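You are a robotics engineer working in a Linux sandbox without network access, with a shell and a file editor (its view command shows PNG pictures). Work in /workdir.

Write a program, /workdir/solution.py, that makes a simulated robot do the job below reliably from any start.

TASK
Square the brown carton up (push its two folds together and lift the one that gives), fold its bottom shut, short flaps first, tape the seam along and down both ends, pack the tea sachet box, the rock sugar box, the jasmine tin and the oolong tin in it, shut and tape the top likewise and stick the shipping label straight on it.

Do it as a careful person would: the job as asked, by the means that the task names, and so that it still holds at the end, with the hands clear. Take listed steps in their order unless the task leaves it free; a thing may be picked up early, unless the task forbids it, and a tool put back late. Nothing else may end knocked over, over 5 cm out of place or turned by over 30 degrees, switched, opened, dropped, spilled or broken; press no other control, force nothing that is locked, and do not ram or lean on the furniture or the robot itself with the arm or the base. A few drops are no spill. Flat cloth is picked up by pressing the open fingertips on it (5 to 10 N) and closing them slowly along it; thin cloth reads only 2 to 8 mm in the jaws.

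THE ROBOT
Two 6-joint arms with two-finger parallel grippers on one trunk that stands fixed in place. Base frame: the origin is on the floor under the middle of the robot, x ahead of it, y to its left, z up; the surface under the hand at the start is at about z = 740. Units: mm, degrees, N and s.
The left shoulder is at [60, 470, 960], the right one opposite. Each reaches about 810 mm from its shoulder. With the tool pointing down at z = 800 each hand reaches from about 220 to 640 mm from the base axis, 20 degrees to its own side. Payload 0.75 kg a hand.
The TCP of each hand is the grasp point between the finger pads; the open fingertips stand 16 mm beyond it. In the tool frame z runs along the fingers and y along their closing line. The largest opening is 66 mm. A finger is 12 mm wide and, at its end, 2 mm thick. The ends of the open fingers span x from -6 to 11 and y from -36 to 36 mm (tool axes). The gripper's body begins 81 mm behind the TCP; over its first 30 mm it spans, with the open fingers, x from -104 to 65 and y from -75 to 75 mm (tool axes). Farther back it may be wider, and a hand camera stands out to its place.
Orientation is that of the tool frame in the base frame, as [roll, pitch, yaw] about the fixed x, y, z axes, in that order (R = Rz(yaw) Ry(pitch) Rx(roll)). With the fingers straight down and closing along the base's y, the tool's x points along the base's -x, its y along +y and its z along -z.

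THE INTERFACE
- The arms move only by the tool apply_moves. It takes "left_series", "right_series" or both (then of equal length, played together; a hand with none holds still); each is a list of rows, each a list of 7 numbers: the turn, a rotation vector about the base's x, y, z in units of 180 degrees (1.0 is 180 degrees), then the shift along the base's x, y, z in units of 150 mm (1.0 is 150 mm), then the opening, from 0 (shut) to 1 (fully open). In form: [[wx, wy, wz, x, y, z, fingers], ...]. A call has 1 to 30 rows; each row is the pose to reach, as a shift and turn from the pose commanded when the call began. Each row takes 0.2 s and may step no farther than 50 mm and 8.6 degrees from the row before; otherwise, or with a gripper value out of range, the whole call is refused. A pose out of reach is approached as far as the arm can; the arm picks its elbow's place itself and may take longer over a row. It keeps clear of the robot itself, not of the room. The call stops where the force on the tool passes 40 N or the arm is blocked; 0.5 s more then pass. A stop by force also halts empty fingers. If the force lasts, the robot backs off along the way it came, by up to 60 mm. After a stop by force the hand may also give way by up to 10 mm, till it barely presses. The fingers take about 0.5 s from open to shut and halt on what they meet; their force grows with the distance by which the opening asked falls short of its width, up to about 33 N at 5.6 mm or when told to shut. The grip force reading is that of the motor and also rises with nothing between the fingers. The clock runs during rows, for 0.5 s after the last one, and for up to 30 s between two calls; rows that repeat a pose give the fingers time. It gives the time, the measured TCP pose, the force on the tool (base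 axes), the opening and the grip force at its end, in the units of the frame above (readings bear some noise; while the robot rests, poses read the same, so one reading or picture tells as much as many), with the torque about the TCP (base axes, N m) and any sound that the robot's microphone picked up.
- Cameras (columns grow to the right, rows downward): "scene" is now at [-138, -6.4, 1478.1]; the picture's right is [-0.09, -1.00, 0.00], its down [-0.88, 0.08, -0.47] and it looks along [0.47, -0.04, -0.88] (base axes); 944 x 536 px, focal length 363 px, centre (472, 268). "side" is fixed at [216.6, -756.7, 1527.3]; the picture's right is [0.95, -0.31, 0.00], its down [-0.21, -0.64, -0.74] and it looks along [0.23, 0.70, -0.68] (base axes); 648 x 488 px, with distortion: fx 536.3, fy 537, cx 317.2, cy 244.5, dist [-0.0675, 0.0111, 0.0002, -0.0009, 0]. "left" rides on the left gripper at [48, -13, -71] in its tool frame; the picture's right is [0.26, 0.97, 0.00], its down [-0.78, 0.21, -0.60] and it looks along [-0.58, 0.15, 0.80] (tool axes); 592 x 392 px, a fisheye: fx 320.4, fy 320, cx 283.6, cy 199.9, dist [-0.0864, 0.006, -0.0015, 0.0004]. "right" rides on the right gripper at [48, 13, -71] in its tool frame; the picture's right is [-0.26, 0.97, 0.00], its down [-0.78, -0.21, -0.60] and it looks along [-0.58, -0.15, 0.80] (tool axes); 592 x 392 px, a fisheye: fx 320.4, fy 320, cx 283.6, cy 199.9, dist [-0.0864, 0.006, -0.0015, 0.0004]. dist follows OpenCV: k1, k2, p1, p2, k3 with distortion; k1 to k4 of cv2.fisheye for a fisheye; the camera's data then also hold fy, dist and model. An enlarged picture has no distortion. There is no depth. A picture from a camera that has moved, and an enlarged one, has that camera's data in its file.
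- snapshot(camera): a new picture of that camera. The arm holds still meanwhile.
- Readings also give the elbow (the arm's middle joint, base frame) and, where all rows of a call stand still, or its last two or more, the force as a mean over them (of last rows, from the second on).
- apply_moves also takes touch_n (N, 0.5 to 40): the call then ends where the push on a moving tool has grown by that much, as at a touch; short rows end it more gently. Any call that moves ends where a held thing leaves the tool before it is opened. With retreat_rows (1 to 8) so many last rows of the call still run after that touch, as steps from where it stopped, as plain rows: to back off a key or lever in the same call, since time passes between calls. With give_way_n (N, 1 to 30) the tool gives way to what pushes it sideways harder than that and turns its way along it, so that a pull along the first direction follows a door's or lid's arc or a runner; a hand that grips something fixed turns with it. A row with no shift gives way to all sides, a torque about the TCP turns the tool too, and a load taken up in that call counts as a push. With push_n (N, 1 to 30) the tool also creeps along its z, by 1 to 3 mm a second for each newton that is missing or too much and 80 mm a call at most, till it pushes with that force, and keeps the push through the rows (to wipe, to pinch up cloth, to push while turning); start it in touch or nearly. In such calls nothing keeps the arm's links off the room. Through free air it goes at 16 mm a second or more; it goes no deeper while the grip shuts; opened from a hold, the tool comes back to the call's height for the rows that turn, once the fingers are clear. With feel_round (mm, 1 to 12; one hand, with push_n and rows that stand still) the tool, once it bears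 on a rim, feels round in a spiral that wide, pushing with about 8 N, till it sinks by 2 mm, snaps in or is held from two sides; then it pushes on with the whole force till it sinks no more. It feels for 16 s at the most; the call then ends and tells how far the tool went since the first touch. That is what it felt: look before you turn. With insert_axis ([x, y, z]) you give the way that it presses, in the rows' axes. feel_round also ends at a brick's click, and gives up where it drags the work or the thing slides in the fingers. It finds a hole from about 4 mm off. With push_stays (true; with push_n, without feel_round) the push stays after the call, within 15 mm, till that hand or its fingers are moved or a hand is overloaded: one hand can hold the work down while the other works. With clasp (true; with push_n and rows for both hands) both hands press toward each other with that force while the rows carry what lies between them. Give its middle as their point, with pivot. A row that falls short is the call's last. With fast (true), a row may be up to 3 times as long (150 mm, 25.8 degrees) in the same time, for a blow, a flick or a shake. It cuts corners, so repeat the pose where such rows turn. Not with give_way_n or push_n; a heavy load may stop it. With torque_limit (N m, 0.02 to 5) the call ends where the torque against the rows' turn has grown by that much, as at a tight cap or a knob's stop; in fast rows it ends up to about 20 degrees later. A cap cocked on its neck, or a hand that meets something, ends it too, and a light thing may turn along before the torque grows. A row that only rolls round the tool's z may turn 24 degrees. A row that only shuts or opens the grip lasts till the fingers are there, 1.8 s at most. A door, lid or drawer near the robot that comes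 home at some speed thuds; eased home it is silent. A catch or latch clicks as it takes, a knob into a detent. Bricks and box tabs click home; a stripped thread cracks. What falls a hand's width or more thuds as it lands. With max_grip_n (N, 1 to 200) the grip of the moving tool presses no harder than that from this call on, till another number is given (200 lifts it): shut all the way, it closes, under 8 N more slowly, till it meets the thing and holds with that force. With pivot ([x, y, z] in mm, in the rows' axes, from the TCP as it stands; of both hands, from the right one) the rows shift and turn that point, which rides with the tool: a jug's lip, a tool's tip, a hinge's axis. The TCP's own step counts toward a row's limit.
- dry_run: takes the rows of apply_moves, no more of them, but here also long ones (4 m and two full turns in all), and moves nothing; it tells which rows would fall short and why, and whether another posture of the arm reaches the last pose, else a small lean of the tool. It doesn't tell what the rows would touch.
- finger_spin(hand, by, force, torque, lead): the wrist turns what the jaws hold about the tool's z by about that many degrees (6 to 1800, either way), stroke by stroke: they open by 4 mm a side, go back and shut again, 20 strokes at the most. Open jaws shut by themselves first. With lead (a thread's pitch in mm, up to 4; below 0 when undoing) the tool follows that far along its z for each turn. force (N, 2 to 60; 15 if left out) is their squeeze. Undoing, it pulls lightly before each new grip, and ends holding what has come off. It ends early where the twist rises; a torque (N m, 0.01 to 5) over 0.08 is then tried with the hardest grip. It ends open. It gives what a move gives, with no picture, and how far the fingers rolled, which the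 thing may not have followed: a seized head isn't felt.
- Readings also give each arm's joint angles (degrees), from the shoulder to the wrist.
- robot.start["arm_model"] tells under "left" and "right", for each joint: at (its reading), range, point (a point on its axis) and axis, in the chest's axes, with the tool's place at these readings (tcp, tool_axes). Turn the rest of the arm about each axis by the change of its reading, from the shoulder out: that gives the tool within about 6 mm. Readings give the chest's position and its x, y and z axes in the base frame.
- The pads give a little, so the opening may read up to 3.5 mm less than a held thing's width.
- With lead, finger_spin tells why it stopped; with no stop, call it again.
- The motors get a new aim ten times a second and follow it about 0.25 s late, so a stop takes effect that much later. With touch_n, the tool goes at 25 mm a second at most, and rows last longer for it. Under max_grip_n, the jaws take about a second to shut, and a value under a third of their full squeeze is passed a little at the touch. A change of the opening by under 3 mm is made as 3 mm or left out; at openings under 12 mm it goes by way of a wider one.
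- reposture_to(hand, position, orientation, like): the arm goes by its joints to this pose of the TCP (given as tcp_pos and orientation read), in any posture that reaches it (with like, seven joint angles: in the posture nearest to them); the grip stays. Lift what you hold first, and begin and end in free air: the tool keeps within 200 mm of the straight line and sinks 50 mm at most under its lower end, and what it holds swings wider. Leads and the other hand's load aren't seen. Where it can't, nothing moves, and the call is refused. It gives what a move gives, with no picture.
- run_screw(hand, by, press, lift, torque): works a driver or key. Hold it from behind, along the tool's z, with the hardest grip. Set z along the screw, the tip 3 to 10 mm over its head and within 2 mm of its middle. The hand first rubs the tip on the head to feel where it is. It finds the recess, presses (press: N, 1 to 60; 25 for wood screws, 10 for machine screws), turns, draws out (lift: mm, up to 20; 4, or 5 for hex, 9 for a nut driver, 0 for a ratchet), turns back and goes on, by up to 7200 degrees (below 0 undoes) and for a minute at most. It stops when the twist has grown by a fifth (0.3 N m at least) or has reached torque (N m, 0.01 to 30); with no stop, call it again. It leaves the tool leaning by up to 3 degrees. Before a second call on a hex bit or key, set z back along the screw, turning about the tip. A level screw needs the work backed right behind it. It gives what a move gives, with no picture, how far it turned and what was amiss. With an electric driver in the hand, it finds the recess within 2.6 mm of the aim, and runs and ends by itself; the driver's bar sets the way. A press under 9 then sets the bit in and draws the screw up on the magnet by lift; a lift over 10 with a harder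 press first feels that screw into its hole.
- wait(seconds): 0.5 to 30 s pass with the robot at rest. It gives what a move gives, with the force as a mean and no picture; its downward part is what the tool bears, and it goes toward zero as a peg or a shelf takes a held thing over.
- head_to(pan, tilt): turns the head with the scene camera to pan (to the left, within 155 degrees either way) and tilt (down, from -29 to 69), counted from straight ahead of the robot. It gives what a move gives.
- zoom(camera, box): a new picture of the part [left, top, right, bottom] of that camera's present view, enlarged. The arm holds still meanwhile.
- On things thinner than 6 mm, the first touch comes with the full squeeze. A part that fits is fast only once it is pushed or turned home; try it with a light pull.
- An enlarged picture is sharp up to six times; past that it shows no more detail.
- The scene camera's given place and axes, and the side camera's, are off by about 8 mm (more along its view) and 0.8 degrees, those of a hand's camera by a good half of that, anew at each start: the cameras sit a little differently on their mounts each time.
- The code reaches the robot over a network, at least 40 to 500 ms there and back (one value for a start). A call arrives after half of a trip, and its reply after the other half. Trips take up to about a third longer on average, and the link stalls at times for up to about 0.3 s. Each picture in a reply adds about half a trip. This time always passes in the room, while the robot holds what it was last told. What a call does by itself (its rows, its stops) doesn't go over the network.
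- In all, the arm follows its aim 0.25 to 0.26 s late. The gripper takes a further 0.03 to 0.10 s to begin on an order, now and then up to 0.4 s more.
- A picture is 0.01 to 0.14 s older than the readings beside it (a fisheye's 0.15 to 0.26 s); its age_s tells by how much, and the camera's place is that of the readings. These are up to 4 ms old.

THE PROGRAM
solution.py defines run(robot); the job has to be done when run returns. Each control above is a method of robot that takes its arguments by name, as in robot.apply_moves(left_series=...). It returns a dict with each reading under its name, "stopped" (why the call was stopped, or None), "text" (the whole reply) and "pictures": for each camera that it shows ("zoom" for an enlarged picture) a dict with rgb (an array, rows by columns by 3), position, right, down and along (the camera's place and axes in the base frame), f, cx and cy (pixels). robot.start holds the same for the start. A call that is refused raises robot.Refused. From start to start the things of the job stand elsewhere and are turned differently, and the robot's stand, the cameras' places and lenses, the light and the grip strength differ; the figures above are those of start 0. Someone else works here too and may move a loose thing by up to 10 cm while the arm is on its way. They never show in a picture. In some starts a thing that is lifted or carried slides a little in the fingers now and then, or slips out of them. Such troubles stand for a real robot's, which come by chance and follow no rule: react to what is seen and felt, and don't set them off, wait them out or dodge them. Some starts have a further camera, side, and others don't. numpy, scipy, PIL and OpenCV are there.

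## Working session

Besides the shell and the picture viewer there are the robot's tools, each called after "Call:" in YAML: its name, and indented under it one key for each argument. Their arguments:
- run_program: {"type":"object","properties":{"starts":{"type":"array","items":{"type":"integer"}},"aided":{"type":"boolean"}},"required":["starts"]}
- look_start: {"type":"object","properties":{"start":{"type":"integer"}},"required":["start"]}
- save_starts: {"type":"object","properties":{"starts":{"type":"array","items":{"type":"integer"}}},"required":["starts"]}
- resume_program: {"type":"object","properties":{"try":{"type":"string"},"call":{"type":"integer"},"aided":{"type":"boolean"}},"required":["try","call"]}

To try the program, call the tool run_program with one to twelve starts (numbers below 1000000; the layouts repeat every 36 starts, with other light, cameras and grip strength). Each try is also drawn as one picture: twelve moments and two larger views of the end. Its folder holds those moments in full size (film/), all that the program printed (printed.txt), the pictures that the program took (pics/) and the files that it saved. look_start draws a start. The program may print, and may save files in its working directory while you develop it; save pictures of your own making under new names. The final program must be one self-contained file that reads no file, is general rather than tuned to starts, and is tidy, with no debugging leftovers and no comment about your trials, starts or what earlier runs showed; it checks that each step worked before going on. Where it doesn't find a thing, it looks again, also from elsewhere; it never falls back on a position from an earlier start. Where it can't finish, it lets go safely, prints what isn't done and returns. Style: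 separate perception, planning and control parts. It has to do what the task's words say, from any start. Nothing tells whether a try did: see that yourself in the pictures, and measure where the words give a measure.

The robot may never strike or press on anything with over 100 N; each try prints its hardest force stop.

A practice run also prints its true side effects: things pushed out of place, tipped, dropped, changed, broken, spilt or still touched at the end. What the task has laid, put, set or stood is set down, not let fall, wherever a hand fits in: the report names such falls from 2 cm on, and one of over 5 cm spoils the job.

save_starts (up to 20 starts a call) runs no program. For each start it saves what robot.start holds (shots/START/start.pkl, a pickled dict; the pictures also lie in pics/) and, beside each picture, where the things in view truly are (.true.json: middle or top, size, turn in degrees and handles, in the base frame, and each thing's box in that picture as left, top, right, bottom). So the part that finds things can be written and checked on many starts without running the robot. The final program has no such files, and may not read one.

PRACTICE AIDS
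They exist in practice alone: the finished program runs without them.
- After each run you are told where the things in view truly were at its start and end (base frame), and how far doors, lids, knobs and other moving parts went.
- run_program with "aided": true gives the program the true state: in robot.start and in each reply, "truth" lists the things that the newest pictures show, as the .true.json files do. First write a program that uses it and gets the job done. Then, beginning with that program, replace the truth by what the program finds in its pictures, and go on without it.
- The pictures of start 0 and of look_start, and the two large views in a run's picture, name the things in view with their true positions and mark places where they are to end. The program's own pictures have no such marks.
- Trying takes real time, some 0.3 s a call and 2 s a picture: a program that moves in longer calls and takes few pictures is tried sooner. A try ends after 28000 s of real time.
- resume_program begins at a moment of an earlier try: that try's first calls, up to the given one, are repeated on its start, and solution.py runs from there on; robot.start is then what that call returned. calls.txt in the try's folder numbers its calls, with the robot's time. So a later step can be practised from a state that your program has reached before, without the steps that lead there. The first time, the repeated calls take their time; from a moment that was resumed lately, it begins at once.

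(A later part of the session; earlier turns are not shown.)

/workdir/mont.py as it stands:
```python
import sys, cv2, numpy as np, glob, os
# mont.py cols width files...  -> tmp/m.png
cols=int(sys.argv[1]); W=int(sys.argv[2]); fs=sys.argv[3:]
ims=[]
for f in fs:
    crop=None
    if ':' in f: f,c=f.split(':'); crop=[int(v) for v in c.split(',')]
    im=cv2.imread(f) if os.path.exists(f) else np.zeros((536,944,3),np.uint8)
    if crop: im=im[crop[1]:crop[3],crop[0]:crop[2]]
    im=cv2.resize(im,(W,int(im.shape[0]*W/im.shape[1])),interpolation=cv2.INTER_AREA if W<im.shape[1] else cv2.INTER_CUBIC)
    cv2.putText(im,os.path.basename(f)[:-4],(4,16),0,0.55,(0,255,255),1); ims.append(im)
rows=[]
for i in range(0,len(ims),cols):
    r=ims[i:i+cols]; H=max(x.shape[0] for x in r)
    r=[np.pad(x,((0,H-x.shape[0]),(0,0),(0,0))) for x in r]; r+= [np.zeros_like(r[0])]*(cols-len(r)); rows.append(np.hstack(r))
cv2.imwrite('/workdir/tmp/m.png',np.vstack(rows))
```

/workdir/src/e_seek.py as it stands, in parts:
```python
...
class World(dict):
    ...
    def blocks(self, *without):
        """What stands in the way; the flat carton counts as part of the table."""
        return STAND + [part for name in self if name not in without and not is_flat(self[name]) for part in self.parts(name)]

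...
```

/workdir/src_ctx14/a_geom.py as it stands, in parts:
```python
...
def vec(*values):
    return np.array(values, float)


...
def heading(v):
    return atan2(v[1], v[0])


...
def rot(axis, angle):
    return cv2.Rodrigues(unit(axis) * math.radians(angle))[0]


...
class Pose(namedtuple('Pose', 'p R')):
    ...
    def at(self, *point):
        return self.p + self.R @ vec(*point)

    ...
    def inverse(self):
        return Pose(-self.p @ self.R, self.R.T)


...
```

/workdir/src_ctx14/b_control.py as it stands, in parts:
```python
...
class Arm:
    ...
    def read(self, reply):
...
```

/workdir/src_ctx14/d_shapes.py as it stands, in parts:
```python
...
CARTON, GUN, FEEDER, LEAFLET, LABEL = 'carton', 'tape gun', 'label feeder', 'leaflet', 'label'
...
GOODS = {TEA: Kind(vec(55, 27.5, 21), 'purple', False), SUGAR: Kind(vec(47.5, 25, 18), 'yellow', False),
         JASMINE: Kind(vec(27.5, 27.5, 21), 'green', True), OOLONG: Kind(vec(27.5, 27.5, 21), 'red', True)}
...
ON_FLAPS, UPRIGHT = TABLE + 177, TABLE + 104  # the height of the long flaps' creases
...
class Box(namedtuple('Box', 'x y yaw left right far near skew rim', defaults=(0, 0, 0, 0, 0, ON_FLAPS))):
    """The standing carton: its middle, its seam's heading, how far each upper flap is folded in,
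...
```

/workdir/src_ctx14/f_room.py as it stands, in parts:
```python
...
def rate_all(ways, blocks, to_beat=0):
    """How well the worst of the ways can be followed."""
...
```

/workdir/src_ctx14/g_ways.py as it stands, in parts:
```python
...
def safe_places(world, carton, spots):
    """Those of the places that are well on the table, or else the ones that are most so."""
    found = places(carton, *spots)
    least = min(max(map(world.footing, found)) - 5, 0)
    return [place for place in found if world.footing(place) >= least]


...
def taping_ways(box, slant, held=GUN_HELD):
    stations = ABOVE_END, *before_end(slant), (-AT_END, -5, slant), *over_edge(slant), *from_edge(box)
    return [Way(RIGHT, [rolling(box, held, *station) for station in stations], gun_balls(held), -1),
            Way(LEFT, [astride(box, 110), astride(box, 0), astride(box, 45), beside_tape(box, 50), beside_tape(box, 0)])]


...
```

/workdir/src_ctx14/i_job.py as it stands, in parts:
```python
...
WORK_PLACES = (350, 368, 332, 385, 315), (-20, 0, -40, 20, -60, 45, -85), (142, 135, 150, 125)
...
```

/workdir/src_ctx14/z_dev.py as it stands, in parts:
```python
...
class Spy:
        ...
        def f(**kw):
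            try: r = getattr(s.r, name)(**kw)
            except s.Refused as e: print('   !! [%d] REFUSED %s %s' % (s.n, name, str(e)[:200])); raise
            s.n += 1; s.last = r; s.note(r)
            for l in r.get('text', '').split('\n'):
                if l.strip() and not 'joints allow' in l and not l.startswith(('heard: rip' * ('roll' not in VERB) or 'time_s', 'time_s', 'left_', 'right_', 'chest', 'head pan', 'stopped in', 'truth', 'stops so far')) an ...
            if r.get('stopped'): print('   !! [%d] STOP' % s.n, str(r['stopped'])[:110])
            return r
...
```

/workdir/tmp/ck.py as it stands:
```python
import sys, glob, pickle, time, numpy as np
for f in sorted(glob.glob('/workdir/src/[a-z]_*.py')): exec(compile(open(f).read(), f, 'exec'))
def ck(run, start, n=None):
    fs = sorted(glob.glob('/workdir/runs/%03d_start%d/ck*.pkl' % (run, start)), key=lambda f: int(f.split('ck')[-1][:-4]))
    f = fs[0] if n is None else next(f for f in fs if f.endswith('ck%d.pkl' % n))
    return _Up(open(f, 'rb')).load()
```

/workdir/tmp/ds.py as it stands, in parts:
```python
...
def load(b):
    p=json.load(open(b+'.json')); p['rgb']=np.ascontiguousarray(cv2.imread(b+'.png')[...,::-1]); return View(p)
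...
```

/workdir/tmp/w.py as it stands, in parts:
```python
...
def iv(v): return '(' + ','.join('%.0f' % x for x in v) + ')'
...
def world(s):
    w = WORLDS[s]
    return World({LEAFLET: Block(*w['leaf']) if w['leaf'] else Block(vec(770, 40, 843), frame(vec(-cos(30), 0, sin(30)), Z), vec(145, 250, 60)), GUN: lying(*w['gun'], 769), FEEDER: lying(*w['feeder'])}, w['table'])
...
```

```bash
cd /workdir && sed -n '/== 4/,/== 5/p' runs/099_start26/log.txt | grep -v "see carton" | cut -c1-160; sed -n '/== 8/,$p' runs/099_start26/log.txt | grep -v "see carton"| cut -c1-160;  awk '{gsub(/\[|\]/," "); for(i=1;i<=NF;i++) if ($i=="roll"||$i=="swin") {n=$(i-1); break}; if (n>880 && n<960) print}' runs/099_start26/roll.txt | cut -c1-130
```

```text
== 4 fold its bottom shut done, ck 290, t 0 cpu 10
  [312] gauge p(0,-0,-2) turn(-3,-1,0) 0.52/530 true roller err(3,-3,-1) turn(-6,-0,-0)
  [329] slant 142
  [333] gauge p(0,-1,1) turn(-5,-3,1) 0.68/775 true roller err(1,-4,-5) turn(-1,2,-0)
  [347] gauge p(2,-3,1) turn(-4,-3,-2) 0.52/585 true roller err(2,-28,16) turn(2,-4,-7)
   !! [350] heard: snap
  [366] gauge p(5,-7,3) turn(-1,-6,-6) 0.51/545 true roller err(-2,-20,11) turn(1,-3,-5)
   !! [370] heard: snap
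  [383] TROUBLE the tape does not stick @ persist:2126 tape:2617 run_tape:2638 start_tape:2939 start_tape:2672
  [383]  | l p(266,40,922) miss(1,-2,-3) r0 F(-2,1,24) w53.7 | r p(564,-238,968) miss(-3,-5,-0) r0 F(-4,-0,-3) w24.1
  [390] gauge p(5,-8,5) turn(-2,-9,-8) 0.67/710 true roller err(1,-8,0) turn(-3,0,-2)
   !! [391] heard: snap
  [428] gauge p(-3,0,-4) turn(1,-0,1) 0.60/570 true roller err(3,-2,0) turn(-8,-1,0)
  [443] slant 142
  [447] gauge p(-3,-1,-0) turn(-3,-2,1) 0.67/780 true roller err(2,-5,-3) turn(-4,0,-1)
  [459] gauge p(4,0,6) turn(-1,-9,1) 0.63/535 true roller err(1,-9,7) turn(2,-1,-2)
   !! [482] heard: snap
  [497] gauge p(-4,2,-11) turn(1,9,3) 0.76/685 true roller err(7,-9,2) turn(-2,-1,-2)
  [521] tape end 0: True length 222, across (-2,-1,0)
  [521] tape end 1: True length 62, across (6,4,4,3)
  [527] tape end -1: True length 56, across (-4,-3,-3,-3)
== 5 tape the bottom done, ck 527, t 0 cpu 35
== 8 pack the goods done, ck 783, t 0 cpu 22
  [784] place (350,-20,142) wish 3/4 rate 1.00 footing 59 cpu 41
== 9 shut the top done, ck 855, t 0 cpu 53
  [857] place (350,45,150) wish 1/2 rate 1.00 footing 59 cpu 21
   !! [873] left hand out of reach, approached as far as the arm can: row 4 (row 4: the arm would meet the robot's body; short by 6.0 mm and 0.0 degrees)
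  [899] gauge p(-3,-0,-4) turn(0,-0,0) 0.58/555 true roller err(3,-1,0) turn(-9,-1,1)
  [917] slant 125
  [921] gauge p(-2,-0,-2) turn(-3,-1,1) 0.80/825 true roller err(2,-6,2) turn(-2,-1,-1)
  [942] gauge p(5,-1,3) turn(-1,-8,1) 0.71/615 true roller err(0,-5,8) turn(3,-1,-1)
   !! [943] heard: snap, rip
   !! [962] heard: snap, rip
   !! [964] heard: snap
  [979] gauge p(7,-1,6) turn(1,-10,0) 0.58/595 true roller err(1,-2,2) turn(-2,-1,-0)
  [1002] tape end 0: True length 222, across (-2,-1,-1)
  [1002] tape end 1: True length 88, across (18,2,2,13)
  [1008] tape end -1: False length 48, across (-4,-3,-3)
  [1008] TROUBLE the tape does not run along the seam and down both ends @ persist:2126 tape:2623
  [1008]  | l p(298,469,1059) miss(1,1,-2) r0 F(1,0,-1) w5.8 | r p(462,-116,886) miss(2,1,1) r1 F(-6,-2,-1) w65.6
  [1019] tape end 0: True length 222, across (-3,-1,-1)
  [1019] tape end 1: True length 90, across (21,1,2)
  [1025] tape end -1: False length 48, across (-3,-3,-3)
  [1025] place (350,45,150) wish 1/2 rate 1.00 footing 59 cpu 23
  [1045] gauge p(-2,-0,-1) turn(1,-2,0) 0.61/570 true roller err(3,-2,0) turn(-7,-1,-0)
  [1063] slant 125
  [1067] gauge p(-3,-0,-1) turn(-2,-3,1) 0.75/765 true roller err(3,-5,-0) turn(-4,-0,-0)
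  [1081] TROUBLE the tape gun is off its track @ persist:2126 tape:2617 run_tape:2638 start_tape:2939 start_tape:2667 roll:2590
  [1081]  | l p(282,84,848) miss(3,-3,-2) r0 F(-2,4,25) w51.0 | r p(567,-46,974) miss(9,-11,-8) r1 F(5,0,-5) w24.1
   !! [1083] heard: snap
  [1088] gauge p(2,-1,6) turn(-1,-10,-1) 0.65/720 true roller err(1,-3,-1) turn(-0,0,0)
  [1109] tape end 0: True length 222, across (-1,0,0)
  [1109] tape end 1: True length 88, across (19,2,2,10)
  [1115] tape end -1: False length 48, across (-3,-2,-1)
  [1115] place (350,45,150) wish 1/2 rate 1.00 footing 59 cpu 11
  [1136] gauge p(1,-0,-2) turn(1,-2,0) 0.59/560 true roller err(3,-1,1) turn(-8,-1,0)
  [1154] slant 125
  [1158] gauge p(1,-1,-1) turn(-3,-3,1) 0.80/815 true roller err(2,-5,1) turn(-3,-0,-0)
  [1179] gauge p(9,0,6) turn(-0,-10,1) 0.68/600 true roller err(1,-8,4) turn(-1,-1,-2)
   !! [1180] heard: snap, rip
   !! [1199] heard: snap, rip
   !! [1201] heard: snap
  [1216] gauge p(8,2,-0) turn(3,-4,2) 0.62/650 true roller err(2,-6,6) turn(1,-1,-1)
  [1237] tape end 0: True length 222, across (-1,0,0)
  [1237] tape end 1: True length 90, across (20,1,2)
  [1243] tape end -1: False length 48, across (-2,-2,-2)
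  [1243] TROUBLE the tape does not run along the seam and down both ends @ persist:2126 tape:2623
  [1243]  | l p(297,468,1056) miss(2,2,1) r1 F(1,-0,-0) w6.8 | r p(469,-117,885) miss(0,1,2) r1 F(2,0,-1) w66.0
GAVE UP tape the top the tape does not run along the seam and down both ends
rip 1   924  roll at(-116,1,-53) miss(-9,-1,1) ff6 F(-7,5,-6) w22.1 TRUE (-130,11,-63) g122 ax 5,4
rip rip 2   925  roll at(-110,1,-53) miss(-9,-1,1) ff6 F(-7,4,-6) w22.4 TRUE (-131,12,-69) g119 ax 5,4
rip rip 2   926  roll at(-106,0,-54) miss(-7,-0,2) ff6 F(-7,5,-6) w23.1 TRUE (-130,13,-74) g117 ax 4,4
rip rip 2   927  roll at(-99,-1,-47) miss(-9,1,4) ff6 F(-7,4,-7) w23.8 TRUE (-131,10,-72) g115 ax 5,4
rip rip 2   928  roll at(-98,-2,-46) miss(-10,2,3) ff6 F(-7,2,-7) w23.8 TRUE (-132,10,-73) g114 ax 5,4
rip rip 2   929  roll at(-97,-2,-45) miss(-10,2,2) ff6 F(-4,-0,-8) w23.8 TRUE (-132,12,-73) g114 ax 3,3
rip rip 2   930  roll at(-97,-2,-35) miss(-11,2,4) ff6 F(-3,-1,-8) w24.1 TRUE (-131,12,-64) g114 ax 4,3
rip rip 2   931  roll at(-96,-1,-33) miss(-11,1,2) ff6 F(-3,-1,-7) w24.1 TRUE (-132,13,-62) g114 ax 4,3
rip rip 3   932  roll at(-96,-1,-32) miss(-11,1,1) ff6 F(-4,-1,-8) w24.1 TRUE (-131,14,-61) g114 ax 4,3
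rip rip 3   933  roll at(-96,1,-17) miss(-11,-1,-2) ff6 F(-4,0,-7) w24.1 TRUE (-131,16,-46) g114 ax 4,3
rip rip 3   934  roll at(-96,2,-16) miss(-11,-2,-3) ff6 F(-5,2,-7) w24.1 TRUE (-130,17,-44) g114 ax 4,3
rip rip 3   935  roll at(-96,2,-15) miss(-12,-2,-4) ff6 F(-7,5,-7) w24.1 TRUE (-129,17,-44) g115 ax 4,3
rip rip 3   936  roll at(-96,2,5) miss(-12,-2,-0) ff6 F(-5,1,-7) w24.1 TRUE (-130,16,-23) g114 ax 6,4
rip rip 3   937  roll at(-96,2,6) miss(-12,-3,-2) ff6 F(-4,2,-8) w24.1 TRUE (-129,17,-21) g114 ax 4,4
rip rip 3   938  roll at(-96,3,8) miss(-11,-3,-3) ff6 F(-6,6,-7) w24.1 TRUE (-129,17,-20) g114 ax 4,4
rip rip 3   939  swin at(-93,-5,23) miss(-2,5,-1) ff0 F(-2,6,-5) w21.8 TRUE (-104,26,14) g89 ax 1,8
snap rip 5   943  roll at(-90,-8,11) miss(-5,8,1) ff7 F(-1,1,2) w21.8 TRUE (-99,-2,10) g92 ax 5,1
snap rip 5   944  roll at(-94,-4,11) miss(-1,4,1) ff7 F(2,-5,1) w21.8 TRUE (-100,1,10) g92 ax 4,0
snap rip 5   945  roll at(-89,-1,11) miss(6,1,0) ff7 F(-1,0,2) w21.8 TRUE (-95,1,10) g91 ax 6,-0
rip rip 6   946  roll at(-63,3,11) miss(1,-3,0) ff7 F(-2,3,5) w21.8 TRUE (-69,6,10) g91 ax 4,0
rip rip 7   947  roll at(-39,1,10) miss(-1,-1,0) ff7 F(-3,4,5) w21.8 TRUE (-44,3,10) g91 ax 5,-0
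rip rip 8   951  roll at(-20,-1,10) miss(5,1,1) ff7 F(-1,-2,6) w21.8 TRUE (-30,1,10) g68 ax 5,-1
rip rip 9   952  roll at(11,-1,9) miss(4,1,1) ff7 F(-1,-3,6) w21.8 TRUE (-0,1,10) g68 ax 5,-1
rip rip 10   953  roll at(50,1,9) miss(0,-1,0) ff7 F(-1,-3,6) w21.8 TRUE (38,2,10) g67 ax 4,-1
rip rip 11   954  roll at(79,1,9) miss(1,-1,0) ff7 F(-2,-4,6) w21.8 TRUE (66,2,10) g66 ax 5,-1
rip rip 12   955  roll at(99,1,8) miss(1,-1,1) ff7 F(-3,-5,5) w21.8 TRUE (88,2,10) g62 ax 4,-1
rip rip 13   957  swin at(137,4,-20) miss(-2,-4,0) ff0 F(1,1,-3) w21.8 TRUE (130,5,-22) g23 ax 5,-0
rip rip 13   958  roll at(136,4,-21) miss(-1,-4,1) ff0 F(1,1,-3) w21.8 TRUE (129,6,-22) g23 ax 5,-0
rip rip 14   959  roll at(121,3,-18) miss(4,-3,2) ff6 F(8,5,-6) w22.4 TRUE (120,5,-27) g25 ax 4,0
```

```bash
cd /workdir && sed -n '/== 9/,$p' runs/099_start18/log.txt | cut -c1-200;  awk '{gsub(/\[|\]/," "); for(i=1;i<=NF;i++) if ($i=="roll"||$i=="swin") {n=$(i-1); break}; if (n>925) print}' runs/099_start18/roll.txt | cut -c1-130; grep take_label runs/099_start{18,2,21,31,13}/moves.txt | cut -c1-130
```

```text
== 9 shut the top done, ck 888, t 0 cpu 17
  [890] see carton (343,-29,152,88,88,53,45,-1,844) 0.92/2370 n1 err(3,-0) y-0.5 BTF:45
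  [911] gauge p(-5,-1,-8) turn(-1,5,-0) 0.59/585 true roller err(7,-3,-0) turn(-4,-1,1)
  [924] see carton (343,-29,152,88,88,53,45,-0,844) 0.94/3515 n3 err(2,-0) y-0.6 BTF:45 BW:92 FBF:90 FTF:52 LBF:90 LTF:89 LW:88 RTF:89
  [929] see carton (344,-30,152,90,90,90,90,0,844) 0.94/1840 n1 err(3,-0) y-0.5 BBF:90 BTF:90 BW:92 FBF:90 FTF:90 LBF:90 LTF:90 LW:88
  [929] slant 134
  [933] gauge p(-4,-1,-7) turn(-5,4,1) 0.75/885 true roller err(0,-7,-1) turn(-2,-0,0)
   !! [938] heard: snap, rip
  [945] gauge p(-4,0,-10) turn(-2,3,1) 0.64/575 true roller err(5,-11,4) turn(-2,-1,-1)
   !! [972] heard: snap, rip
  [974] TROUBLE the tape gun is off its track @ persist:2126 tape:2617 run_tape:2651 roll:2590
  [974]  | l p(381,15,847) miss(-2,-1,-1) r1 F(-1,1,21) w4.3 | r p(124,114,926) miss(2,5,14) r3 F(-4,2,-10) w20.2
  [981] gauge p(-0,2,-7) turn(-3,5,3) 0.57/500 true roller err(-0,-1,-4) turn(-1,0,1)
   !! [982] heard: snap
  [1006] see carton (346,-29,153,90,90,90,84,0,844) 0.84/1985 n1 err(2,0) y-0.6 
  [1007] tape end 0: True length 222, across (-2,-1,1)
  [1007] tape end 1: True length 88, across (22,6,2,7)
  [1013] tape end -1: True length 90, across (1,0,0)
== 10 tape the top done, ck 1013, t 0 cpu 19
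  [1017] see carton (346,-29,153,90,90,90,84,0,844) 0.82/1970 n1 err(2,1) y-0.6 
  [1018] label None 0.00/0 | true (-276,-193,-31) y39.4 t0
   !! [1031] STOP stopped in row 17 (right hand): the arm was blocked (hand on something outside); the commanded pose is now the
  [1031] TROUBLE stopped in row 17 (right hand): the arm was blocked (hand on something outside); the commanded pose  @ persist:2126 label:2698 take_label:2726
  [1031]  | l p(295,471,1058) miss(0,0,0) r0 F(0,0,0) w18.4 | r p(433,-344,871) miss(0,0,0) r0 F(-3,-2,-4) w2.9
   !! [1033] STOP stopped in row 7 (right hand): the arm was blocked (hand on something outside); the commanded pose is now the 
GAVE UP stick the label on stopped in row 7 (right hand): the arm was blocked (hand on something outside); the commanded pose is now the measured one
rip 1   936  roll at(-120,-0,-53) miss(-6,0,1) ff7 F(-9,4,-7) w20.5 TRUE (-132,-2,-59) g133 ax 6,2
rip 1   937  roll at(-118,-1,-47) miss(-3,1,4) ff7 F(-9,4,-8) w20.5 TRUE (-133,-1,-56) g132 ax 5,1
snap rip 3   938  roll at(-117,-0,-34) miss(-2,0,3) ff7 F(-10,5,-8) w20.5 TRUE (-132,-1,-43) g131 ax 5,1
rip rip 4   939  roll at(-116,0,-20) miss(-1,-0,1) ff7 F(-11,4,-7) w20.9 TRUE (-131,2,-30) g131 ax 4,1
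rip rip 5   940  roll at(-115,-1,-5) miss(-2,1,2) ff7 F(-10,4,-7) w20.9 TRUE (-132,3,-18) g130 ax 4,1
rip rip 5   942  swin at(-94,1,23) miss(-1,-1,-1) ff0 F(-4,5,-6) w20.5 TRUE (-111,7,17) g90 ax 3,1
rip rip 6   946  roll at(-92,-2,14) miss(-3,2,-2) ff7 F(1,-3,7) w20.2 TRUE (-108,0,10) g90 ax 9,0
rip rip 6   947  roll at(-86,0,14) miss(3,-0,-0) ff7 F(-3,4,3) w20.2 TRUE (-101,3,10) g91 ax 6,-0
rip rip 7   948  roll at(-62,-0,14) miss(-0,0,0) ff7 F(-3,4,4) w20.2 TRUE (-78,3,10) g90 ax 7,-0
rip rip 8   949  roll at(-40,-1,14) miss(-0,1,0) ff7 F(-3,5,4) w20.2 TRUE (-55,-3,10) g90 ax 10,-1
rip rip 9   953  roll at(-20,-1,12) miss(5,1,1) ff7 F(-1,5,2) w20.2 TRUE (-33,-1,11) g70 ax 7,-3
rip rip 10   954  roll at(13,-0,12) miss(2,0,0) ff7 F(-2,4,4) w20.2 TRUE (-2,-1,11) g69 ax 8,-3
rip rip 11   955  roll at(49,-1,12) miss(1,1,1) ff7 F(-3,-2,5) w20.2 TRUE (36,-2,11) g69 ax 8,-3
rip rip 12   956  roll at(80,-1,12) miss(0,1,0) ff7 F(-2,-3,6) w20.2 TRUE (65,-1,11) g69 ax 8,-3
rip rip 13   957  roll at(98,0,11) miss(2,-0,1) ff7 F(-2,-3,6) w20.2 TRUE (84,-2,11) g63 ax 9,-4
rip rip 13   959  swin at(135,6,-16) miss(-0,-6,-4) ff0 F(-1,-2,-2) w20.2 TRUE (124,3,-15) g23 ax 6,-6
rip rip 13   960  roll at(135,6,-15) miss(-0,-6,-5) ff0 F(-2,-3,-2) w20.2 TRUE (124,5,-15) g23 ax 6,-5
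rip rip 13   961  roll at(135,6,-15) miss(0,-6,-5) ff0 F(-1,-0,-2) w20.2 TRUE (124,4,-15) g23 ax 6,-5
rip rip 13   962  roll at(136,3,-17) miss(-1,-3,-3) ff0 F(1,1,-3) w20.2 TRUE (125,0,-16) g23 ax 6,-5
rip rip 14   963  roll at(127,-5,-23) miss(-1,5,7) ff6 F(10,4,-7) w20.5 TRUE (118,-8,-26) g24 ax 6,-5
rip rip 14   964  roll at(127,-5,-23) miss(-0,5,7) ff6 F(5,-1,-6) w20.5 TRUE (119,-7,-27) g24 ax 6,-5
rip rip 14   965  roll at(126,-3,-22) miss(0,3,6) ff6 F(4,-1,-5) w20.5 TRUE (119,-9,-27) g25 ax 4,-6
rip rip 14   966  roll at(126,1,-26) miss(0,-1,0) ff6 F(9,0,-5) w20.5 TRUE (120,-6,-32) g27 ax 5,-6
rip rip 14   967  roll at(126,4,-28) miss(0,-4,-9) ff6 F(9,3,-5) w20.5 TRUE (120,-6,-33) g30 ax 4,-5
rip rip 14   968  roll at(126,4,-29) miss(0,-4,-8) ff6 F(9,4,-4) w20.9 TRUE (119,-6,-33) g31 ax 3,-4
rip rip 14   969  roll at(125,3,-29) miss(1,-3,-8) ff6 F(9,3,-3) w20.9 TRUE (120,-5,-34) g32 ax 3,-3
rip rip 15   970  roll at(125,1,-39) miss(1,-1,-9) ff6 F(6,1,-1) w20.2 TRUE (119,-7,-44) g35 ax 5,-3
rip rip 15   971  roll at(125,2,-42) miss(0,-2,-6) ff6 F(6,-0,0) w20.2 TRUE (119,-6,-48) g36 ax 4,-2
snap rip 2   972  roll at(124,-4,-56) miss(1,4,12) ff4 F(6,3,-5) w20.2 TRUE (118,-13,-61) g37 ax 4,-4
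snap rip 2   973  roll at(124,-5,-59) miss(1,5,15) ff4 F(5,1,-7) w20.2 TRUE (119,-14,-64) g38 ax 4,-5
snap rip 2   974  roll at(124,-6,-58) miss(0,6,14) ff4 F(4,-0,-10) w20.2 TRUE (119,-15,-64) g38 ax 4,-6
runs/099_start18/moves.txt:  [1026] take_label<label | r p(427,-347,821) miss(1,4,-3) r1 F(-2,-2,2) w29.9
runs/099_start18/moves.txt:  [1027] take_label<label | r p(427,-343,816) miss(1,-0,2) r1 F(-2,-2,2) w29.9
runs/099_start18/moves.txt:  [1028] take_label<label | r p(427,-342,818) miss(1,-1,0) r1 F(-1,-3,-1) w29.9
runs/099_start18/moves.txt:  [1029] take_label<label | r p(469,-332,812) miss(-0,-1,0) r0 F(-3,-2,2) w29.9
runs/099_start18/moves.txt:  [1030] take_label<label | r p(472,-332,819) miss(-3,-1,-7) r2 F(-8,-1,10) w6.5
runs/099_start2/moves.txt:  [1070] take_label<label | r p(392,-474,819) miss(3,4,-1) r0 F(-3,-0,2) w29.7
runs/099_start2/moves.txt:  [1071] take_label<label | r p(395,-470,817) miss(-0,-0,1) r0 F(-2,-2,2) w29.7
runs/099_start2/moves.txt:  [1072] take_label<label | r p(438,-475,811) miss(-1,-1,1) r0 F(-3,-1,3) w29.7
runs/099_start2/moves.txt:  [1073] take_label<label | r p(437,-475,812) miss(0,-0,0) r0 F(1,1,-3) w29.7
runs/099_start2/moves.txt:  [1074] take_label<label | r p(440,-475,823) miss(-3,-0,-11) r2 F(-8,2,14) w0.3
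runs/099_start2/moves.txt:  [1075] take_label<label | r p(403,-470,946) miss(-3,-1,-1) r0 F(2,1,-2) w0.3
runs/099_start21/moves.txt:  [971] take_label<label | r p(636,-368,820) miss(0,1,-2) r1 F(-3,-1,2) w29.6
runs/099_start21/moves.txt:  [972] take_label<label | r p(636,-365,816) miss(0,-2,2) r1 F(-2,-1,1) w29.6
runs/099_start21/moves.txt:  [973] take_label<label | r p(635,-369,816) miss(1,2,2) r1 F(0,0,-3) w29.6
runs/099_start21/moves.txt:  [974] take_label<label | r p(672,-346,813) miss(0,-0,-1) r0 F(-4,-2,2) w29.6
runs/099_start21/moves.txt:  [975] take_label<label | r p(677,-344,823) miss(-4,-2,-11) r1 F(-9,-2,10) w0.4
runs/099_start21/moves.txt:  [976] take_label<label | r p(641,-364,945) miss(-1,-1,-0) r0 F(3,1,-1) w0.4
runs/099_start31/moves.txt:  [911] take_label<label | r p(576,-293,819) miss(-1,0,-1) r0 F(-4,-3,2) w29.7
runs/099_start31/moves.txt:  [912] take_label<label | r p(616,-301,812) miss(-0,0,-0) r0 F(-4,-1,2) w29.7
runs/099_start31/moves.txt:  [913] take_label<label | r p(618,-301,824) miss(-3,0,-12) r2 F(2,-3,6) w0.2
runs/099_start31/moves.txt:  [914] take_label<label | r p(578,-294,945) miss(1,1,0) r1 F(5,4,-1) w0.2
runs/099_start13/moves.txt:  [1133] take_label<label | r p(489,-393,819) miss(0,0,-1) r0 F(-3,-1,2) w29.7
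runs/099_start13/moves.txt:  [1134] take_label<label | r p(532,-391,811) miss(-1,0,1) r0 F(-3,-2,2) w29.7
runs/099_start13/moves.txt:  [1135] take_label<label | r p(532,-392,812) miss(-0,1,0) r0 F(1,1,-3) w29.7
runs/099_start13/moves.txt:  [1136] take_label<label | r p(535,-391,825) miss(-3,-0,-13) r2 F(-2,-3,3) w0.0
runs/099_start13/moves.txt:  [1137] take_label<label | r p(494,-392,946) miss(1,-0,-1) r0 F(3,1,-2) w0.0
```

```bash
cd /workdir && cat tmp/w.py; cat > tmp/tp.py <<'E'
exec(open('tmp/w.py').read())
import sys, time
for s in range(int(sys.argv[1]), 36, 2):
    W = world(s); blocks = W.blocks(CARTON, *GOODS); box = Box(350, 0, 142, 88, 88, 53, 45, 0, UPRIGHT); t0 = time.process_time(); out = []
    for slant in (142, 134):
        ok = next((p for p in safe_places(W, box, WORK_PLACES)[:40] if rate_all(taping_ways(p, slant), blocks) > 0.6), None)
        out.append(ok and iv(ok[:3]))
        if ok: break
    print(s, out, 'feeder', iv(W[FEEDER].p[:2]), int(heading(W[FEEDER].R[:, 0])), 'leaflet', iv(W[LEAFLET].p[:2]), '%.0f' % (time.process_time() - t0), flush=True)
E
(OMP_NUM_THREADS=1 python3 tmp/tp.py 0 > tmp/o1 2>&1 & OMP_NUM_THREADS=1 python3 tmp/tp.py 1 > tmp/o2 2>&1; wait); cat tmp/o1 tmp/o2 | sort -n; sed -n 100,160p src/f_room.py
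```

```text
import sys, glob, pickle, time, numpy as np
for f in sorted(glob.glob('/workdir/src/[a-y]_*.py')): exec(compile(open(f).read(), f, 'exec'))
np.set_printoptions(precision=0, suppress=True, linewidth=200)
def iv(v): return '(' + ','.join('%.0f' % x for x in v) + ')'
WORLDS = pickle.load(open('/workdir/tmp/worlds.pkl', 'rb'))
def world(s):
    w = WORLDS[s]
    return World({LEAFLET: Block(*w['leaf']) if w['leaf'] else Block(vec(770, 40, 843), frame(vec(-cos(30), 0, sin(30)), Z), vec(145, 250, 60)), GUN: lying(*w['gun'], 769), FEEDER: lying(*w['feeder'])}, w['table'])
def why(way, blocks):
    out = []
    sp = Space(way.hand, blocks, load=way.load)
    for run, room in tracks(way.hand, way.goals):
        if run[0][0][4] * way.bend < 0: continue
        gaps = [sp.clearance(q, g.opening) for q, g in run]; k = int(np.argmin(gaps)); b = arm_balls(way.hand, run[k][0], run[k][1].opening, way.load)
        who = int(np.argmin([(p.distance(b[:, :3]) - b[:, 3]).min() for p in blocks]))
        out.append('room %.0f gap %.0f@%d/%d blk%d' % (room, gaps[k], k, len(run), who))
    return way.hand[0] + ': ' + (' | '.join(out) or 'no track')
0 ['(350,-20,142)'] feeder (585,-450) 0 leaflet (831,-103) 0
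1 ['(350,-20,142)'] feeder (607,-365) -2 leaflet (840,75) 0
2 ['(350,-20,142)'] feeder (482,-483) -7 leaflet (766,-67) 0
3 ['(350,-20,142)'] feeder (448,-278) -16 leaflet (731,-39) 0
4 ['(350,-20,142)'] feeder (635,-334) 14 leaflet (877,-5) 0
5 ['(350,0,142)'] feeder (535,-300) 0 leaflet (797,51) 0
6 ['(350,0,142)'] feeder (568,-291) 4 leaflet (820,106) 0
7 ['(350,-20,142)'] feeder (535,-350) 0 leaflet (767,21) 0
8 ['(350,-20,142)'] feeder (559,-382) 5 leaflet (807,-72) 0
9 ['(350,-20,142)'] feeder (437,-340) 2 leaflet (811,89) 0
10 ['(350,-20,142)'] feeder (640,-342) -17 leaflet (804,37) 0
11 ['(350,0,150)'] feeder (535,-250) 0 leaflet (771,105) 1
12 ['(350,-20,142)'] feeder (700,-229) 11 leaflet (794,154) 0
13 ['(350,-20,142)'] feeder (571,-392) 2 leaflet (898,35) 0
14 ['(350,-20,142)'] feeder (667,-346) -7 leaflet (873,-49) 0
15 ['(350,-20,142)'] feeder (667,-355) 3 leaflet (882,-0) 0
16 ['(350,-20,142)'] feeder (610,-308) 1 leaflet (868,96) 0
17 ['(350,-20,142)'] feeder (585,-350) 0 leaflet (821,3) 0
18 ['(350,-20,142)'] feeder (512,-322) 13 leaflet (776,104) 0
19 ['(350,-20,142)'] feeder (585,-350) 0 leaflet (826,5) 0
20 ['(350,-20,142)'] feeder (539,-332) -4 leaflet (749,-1) 0
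21 ['(368,-20,142)'] feeder (716,-330) 29 leaflet (932,80) 0
22 ['(332,-20,135)'] feeder (656,-204) -13 leaflet (784,98) 1
23 [None, None] feeder (610,-208) -13 leaflet (828,171) 5
24 ['(350,-20,142)'] feeder (476,-328) -16 leaflet (820,107) 0
25 ['(350,0,142)'] feeder (585,-300) 0 leaflet (818,49) 0
26 [None, None] feeder (585,-196) 6 leaflet (749,118) 4
27 ['(332,-20,135)'] feeder (642,-268) -16 leaflet (804,122) 1
28 ['(350,-20,142)'] feeder (683,-345) -22 leaflet (870,62) 0
29 ['(350,-20,142)'] feeder (711,-436) 10 leaflet (849,-117) 0
30 [None, None] feeder (484,-384) 17 leaflet (659,-52) 4
31 ['(350,-20,142)'] feeder (653,-323) -13 leaflet (829,46) 0
32 ['(350,-20,142)'] feeder (439,-376) -1 leaflet (791,-116) 0
33 ['(350,-20,142)'] feeder (667,-467) -9 leaflet (825,-17) 0
34 ['(350,-20,142)'] feeder (597,-367) -25 leaflet (827,-23) 0
35 [None, None] feeder (555,-220) -14 leaflet (770,199) 4
        run = []
        for goal in fine:
            q = next_posture(hand, goal.p, goal.R, q)
            if q is None:
                break
            run.append(q)
        else:
            run = np.array(run)
            room = min((run - JOINT_LOW).min(), (JOINT_HIGH - run).min(), np.abs(run[:, 4]).min() / 2,
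                       (run[:, 2].min() - 24) / 2, 150 - run[:, 2].max())
            yield list(zip(run, fine)), room


# Goals that one hand is to follow, the balls of its load, and the side to which its wrist must bend (0 for either).
Way = namedtuple('Way', 'hand goals load bend', defaults=(NO_BALLS, 0))


def each_hand(*pairs):
    return [Way(hand, [pair[hand] for pair in pairs]) for hand in HANDS]


def rate(way, blocks):
    """How well the arm can follow the way, from 0 (not at all) to 1, and the posture in which to begin."""
    space, best = Space(way.hand, blocks, load=way.load), (0, None)
    for run, room in tracks(way.hand, way.goals):
        if run[0][0][4] * way.bend >= 0 and room > 0:
            gap = min(space.clearance(q, goal.opening) for q, goal in run[::-2])
            score = min(room / 8, (gap + 4) / 16, 1)
            if score > best[0]:
                best = score, run[0][0]
    return best


def rate_all(ways, blocks, to_beat=0):
    """How well the worst of the ways can be followed."""
    worst = 1
    for way in ways:
        worst = min(worst, rate(way, blocks)[0])
        if worst <= to_beat:
            break
    return worst


def choose(options, ways_for, blocks, enough=0.99):
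    """The first of the options whose ways are good enough, else the best one."""
    best, chosen = 0, None
    for option in options:
        score = rate_all(ways_for(option), blocks, best)
        if score > best:
            best, chosen = score, option
        if best >= enough:
            break
    if not best:
        raise Unreachable('there is no room for the arms')
    return chosen
```

```bash
cd /workdir && ls runs/099_start18/pics | tail -8; python3 mont.py 2 620 runs/099_start18/trouble1031.png $(ls runs/099_start18/pics/*_right.png | sort -t/ -k4 -n | tail -1) runs/099_start26/tape1008_-1.png runs/099_start30/tape554_-1.png
```

```text
989_zoom.json
989_zoom.png
994_zoom.json
994_zoom.png
997_right.json
997_right.png
998_zoom.json
998_zoom.png
```

View /workdir/tmp/m.png

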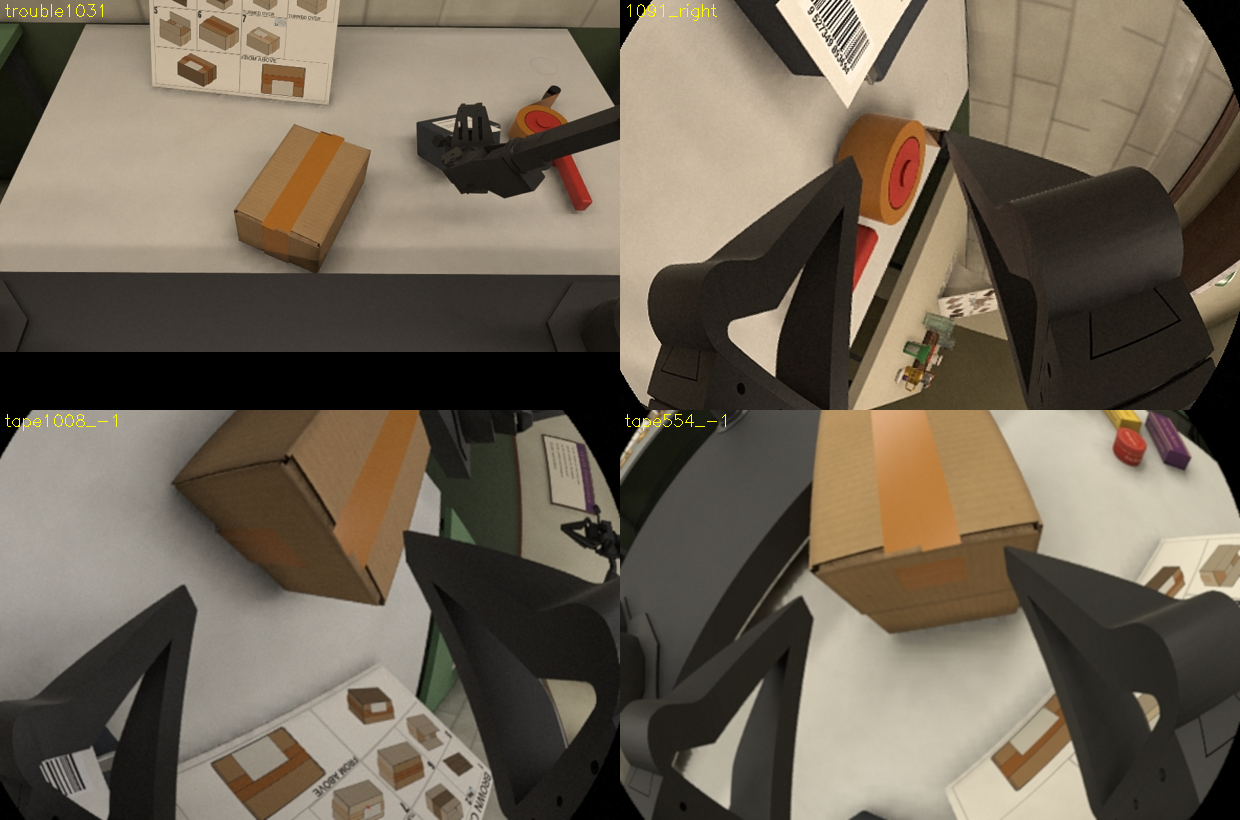

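```bash
cd /workdir && ls runs/076*/ runs/077*/ | head -50; for s in 18 2 21 31 13; do ls runs/099_start$s/pics/*_right.png | sed 's/.*pics.//' | sort -n | tail -3 | tr '\n' ' '; echo; done; python3 -c "
import json; d=json.load(open('shots/0/pics/000_scene.true.json')); 
for t in (d if isinstance(d,list) else d['things']):
    if 'label' in t['name'] or 'feed' in t['name']: print(t)"
```

```text
runs/076_start31/:
a0.json
a0.png
a1.json
a1.png
calls.txt
ck522.pkl
ck536.pkl
film
film.png
log.txt
pics
printed.txt
r0.json
r0.png
r1.json
r1.png
r2.json
r2.png
r3.json
r3.png
r4.json
r4.png
r5.json
r5.png
solution.py

runs/077_start31/:
a0.json
a0.png
a1.json
a1.png
a2.json
a2.png
a3.json
a3.png
calls.txt
ck557.pkl
ck574.pkl
film
film.png
lf.json
lf.png
log.txt
pics
printed.txt
r0.json
r0.png
r1.json
r1.png
1063_right.png 1080_right.png 1091_right.png 
1126_right.png 1138_right.png 1154_right.png 
1025_right.png 1036_right.png 1052_right.png 
962_right.png 975_right.png 988_right.png 
1188_right.png 1199_right.png 1215_right.png 
{'name': 'shipping label', 'centre': [585.0, -450.0, 815.0], 'size': [76.0, 114.0, 0.0], 'yaw': -90.0, 'tilt': 0, 'foot_top_z': [814.0, 816.0], 'box': [600, 121, 638, 154]}
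```

```bash
cd /workdir && python3 mont.py 3 420 runs/099_start18/pics/1091_right.png:100,0,340,160 runs/099_start2/pics/1154_right.png runs/099_start21/pics/1052_right.png runs/076_start31/r1.png runs/076_start31/r2.png runs/076_start31/r3.png runs/076_start31/a0.png runs/076_start31/a1.png runs/077_start31/a0.png
```

```text
(no output)
```

View /workdir/tmp/m.png

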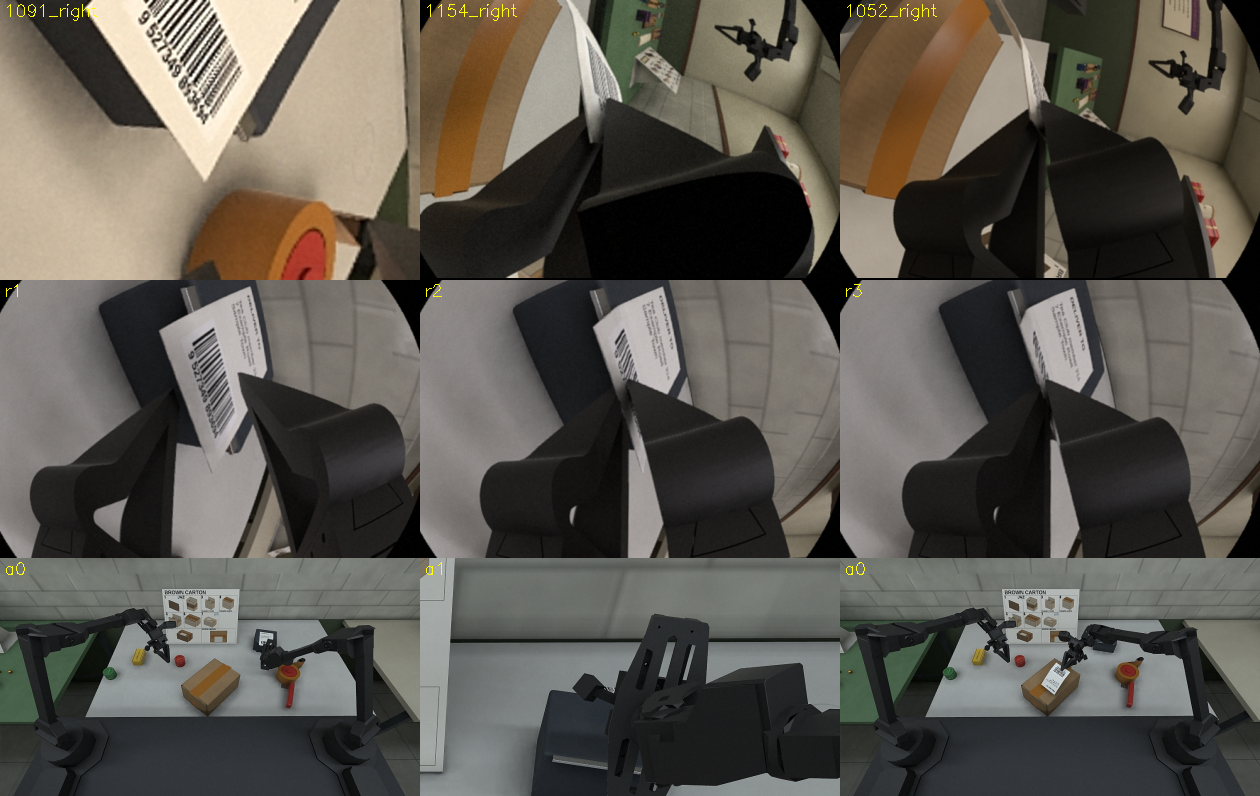

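```bash
cd /workdir && cat > tmp/lb.py <<'E'
exec(open('tmp/ck.py').read())
import re
for s, p in ((18,(469,-332,812)),(2,(437,-475,812)),(21,(672,-346,813)),(31,(616,-301,812)),(13,(532,-392,812))):
    cks = sorted(int(f.split('ck')[-1][:-4]) for f in glob.glob('runs/099_start%d/ck*.pkl' % s))
    J, i, truth, T = ck(99, s, cks[9]); t = truth['shipping label']; c = rot(Z, T[0]) @ vec(*t['centre']) + T[1]; yaw = t['yaw'] + 90 + T[0]
    F = J.world[FEEDER]
    print(s, 'true local', iv(rot(Z, -yaw) @ (vec(*p) - c) + vec(57, 0, 0)), 'survey est', iv(F.inverse().at(*p) + vec(57, 0, -75)), 'yaw', round(yaw), round(heading(F.R[:, 0])), T)
E
OMP_NUM_THREADS=1 python3 tmp/lb.py; grep -n "TIP\b.*=" src/a_geom.py; cat runs/076_start31/log.txt | cut -c1-170 | head -20
```

```text
18 true local (18,-0,-3) survey est (17,1,-3) yaw 13 13 (np.float64(-0.3042934848765758), array([-2.9,  1.4,  0. ]))
2 true local (16,2,-3) survey est (16,1,-3) yaw -7 -7 (np.float64(-0.47009025599726345), array([-0.6,  4.3,  0. ]))
21 true local (16,3,-2) survey est (16,1,-2) yaw 29 28 (np.float64(-0.25908257633765347), array([-5.3,  4.2,  0. ]))
31 true local (18,0,-3) survey est (18,-0,-3) yaw -12 -12 (np.float64(1.0407069227673444), array([-4.4,  1.7,  0. ]))
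13 true local (17,-0,-3) survey est (18,-2,-3) yaw 2 2 (np.float64(0.1250120313573706), array([-0.1,  0.3,  0. ]))
36:TIP = np.array([0, 0, 16.0])
8 (0, 16, -45)
[514] over roller (-436,-272,11) axis t26 z3 F (-1,-1,-1) held (64,-16,-5) (3,5,-1) LF (2,-1,0)  
[515] down roller (-448,-278,-61) axis t8 z13 F (3,-1,-3) held (64,-15,-3) (0,5,-1) LF (1,-2,-0)  
[516] down roller (-462,-256,-85) axis t-15 z37 F (0,-1,-2) held (64,-15,5) (-2,10,-1) LF (1,-0,-1)  
[517] down roller (-462,-234,-75) axis t-7 z56 F (-0,1,-1) held (62,-16,7) (-3,12,-1) LF (1,-1,-1)  
1 [ 34.9  18.  111.4  88.4 -40.4  29. ] 10.932031076642758
-1 [  34.9   18.   111.4   88.4  -40.4 -151. ] 10.932031076642758
[522] pre tip (574,-295,819) w29.9 F (-2,-1,1) label (654,-313,815) [76.0, 114.0, 0.0] y-103 t0 [814.0, 816.0] 
{'name': 'red tape gun', 'centre': [401.0, -397.0, 769.0], 'size': [307.0, 125.0, 58.0], 'yaw': -21.0, 'tilt': 0, 'foot_top_z': [740.0, 798.0], 'handles': [[308.0, -380.0
== checkpoint 522 
[526] in tip (616,-304,816) w29.9 F (0,-1,-2) label (654,-313,815) [76.0, 114.0, 0.0] y-103 t0 [814.0, 816.0] 
[528] shut tip (617,-304,821) w1.6 F (-10,-3,15) label (655,-314,821) [76.0, 114.0, 0.0] y-103 t0 [815.0, 826.0] 
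[530] up1 tip (608,-302,830) w0.2 F (3,2,-3) label (645,-312,826) [76.0, 114.0, 0.0] y-103 t5 [815.0, 837.0] 
[532] up2 tip (598,-300,875) w0.0 F (4,2,-3) label (626,-307,848) [76.0, 114.0, 0.0] y-103 t39 [815.0, 882.0] 
[535] up3 tip (578,-296,944) w0.2 F (3,2,-1) label (605,-303,916) [76.0, 114.0, 0.0] y-103 t41 [881.0, 952.0] 
== checkpoint 536 
```

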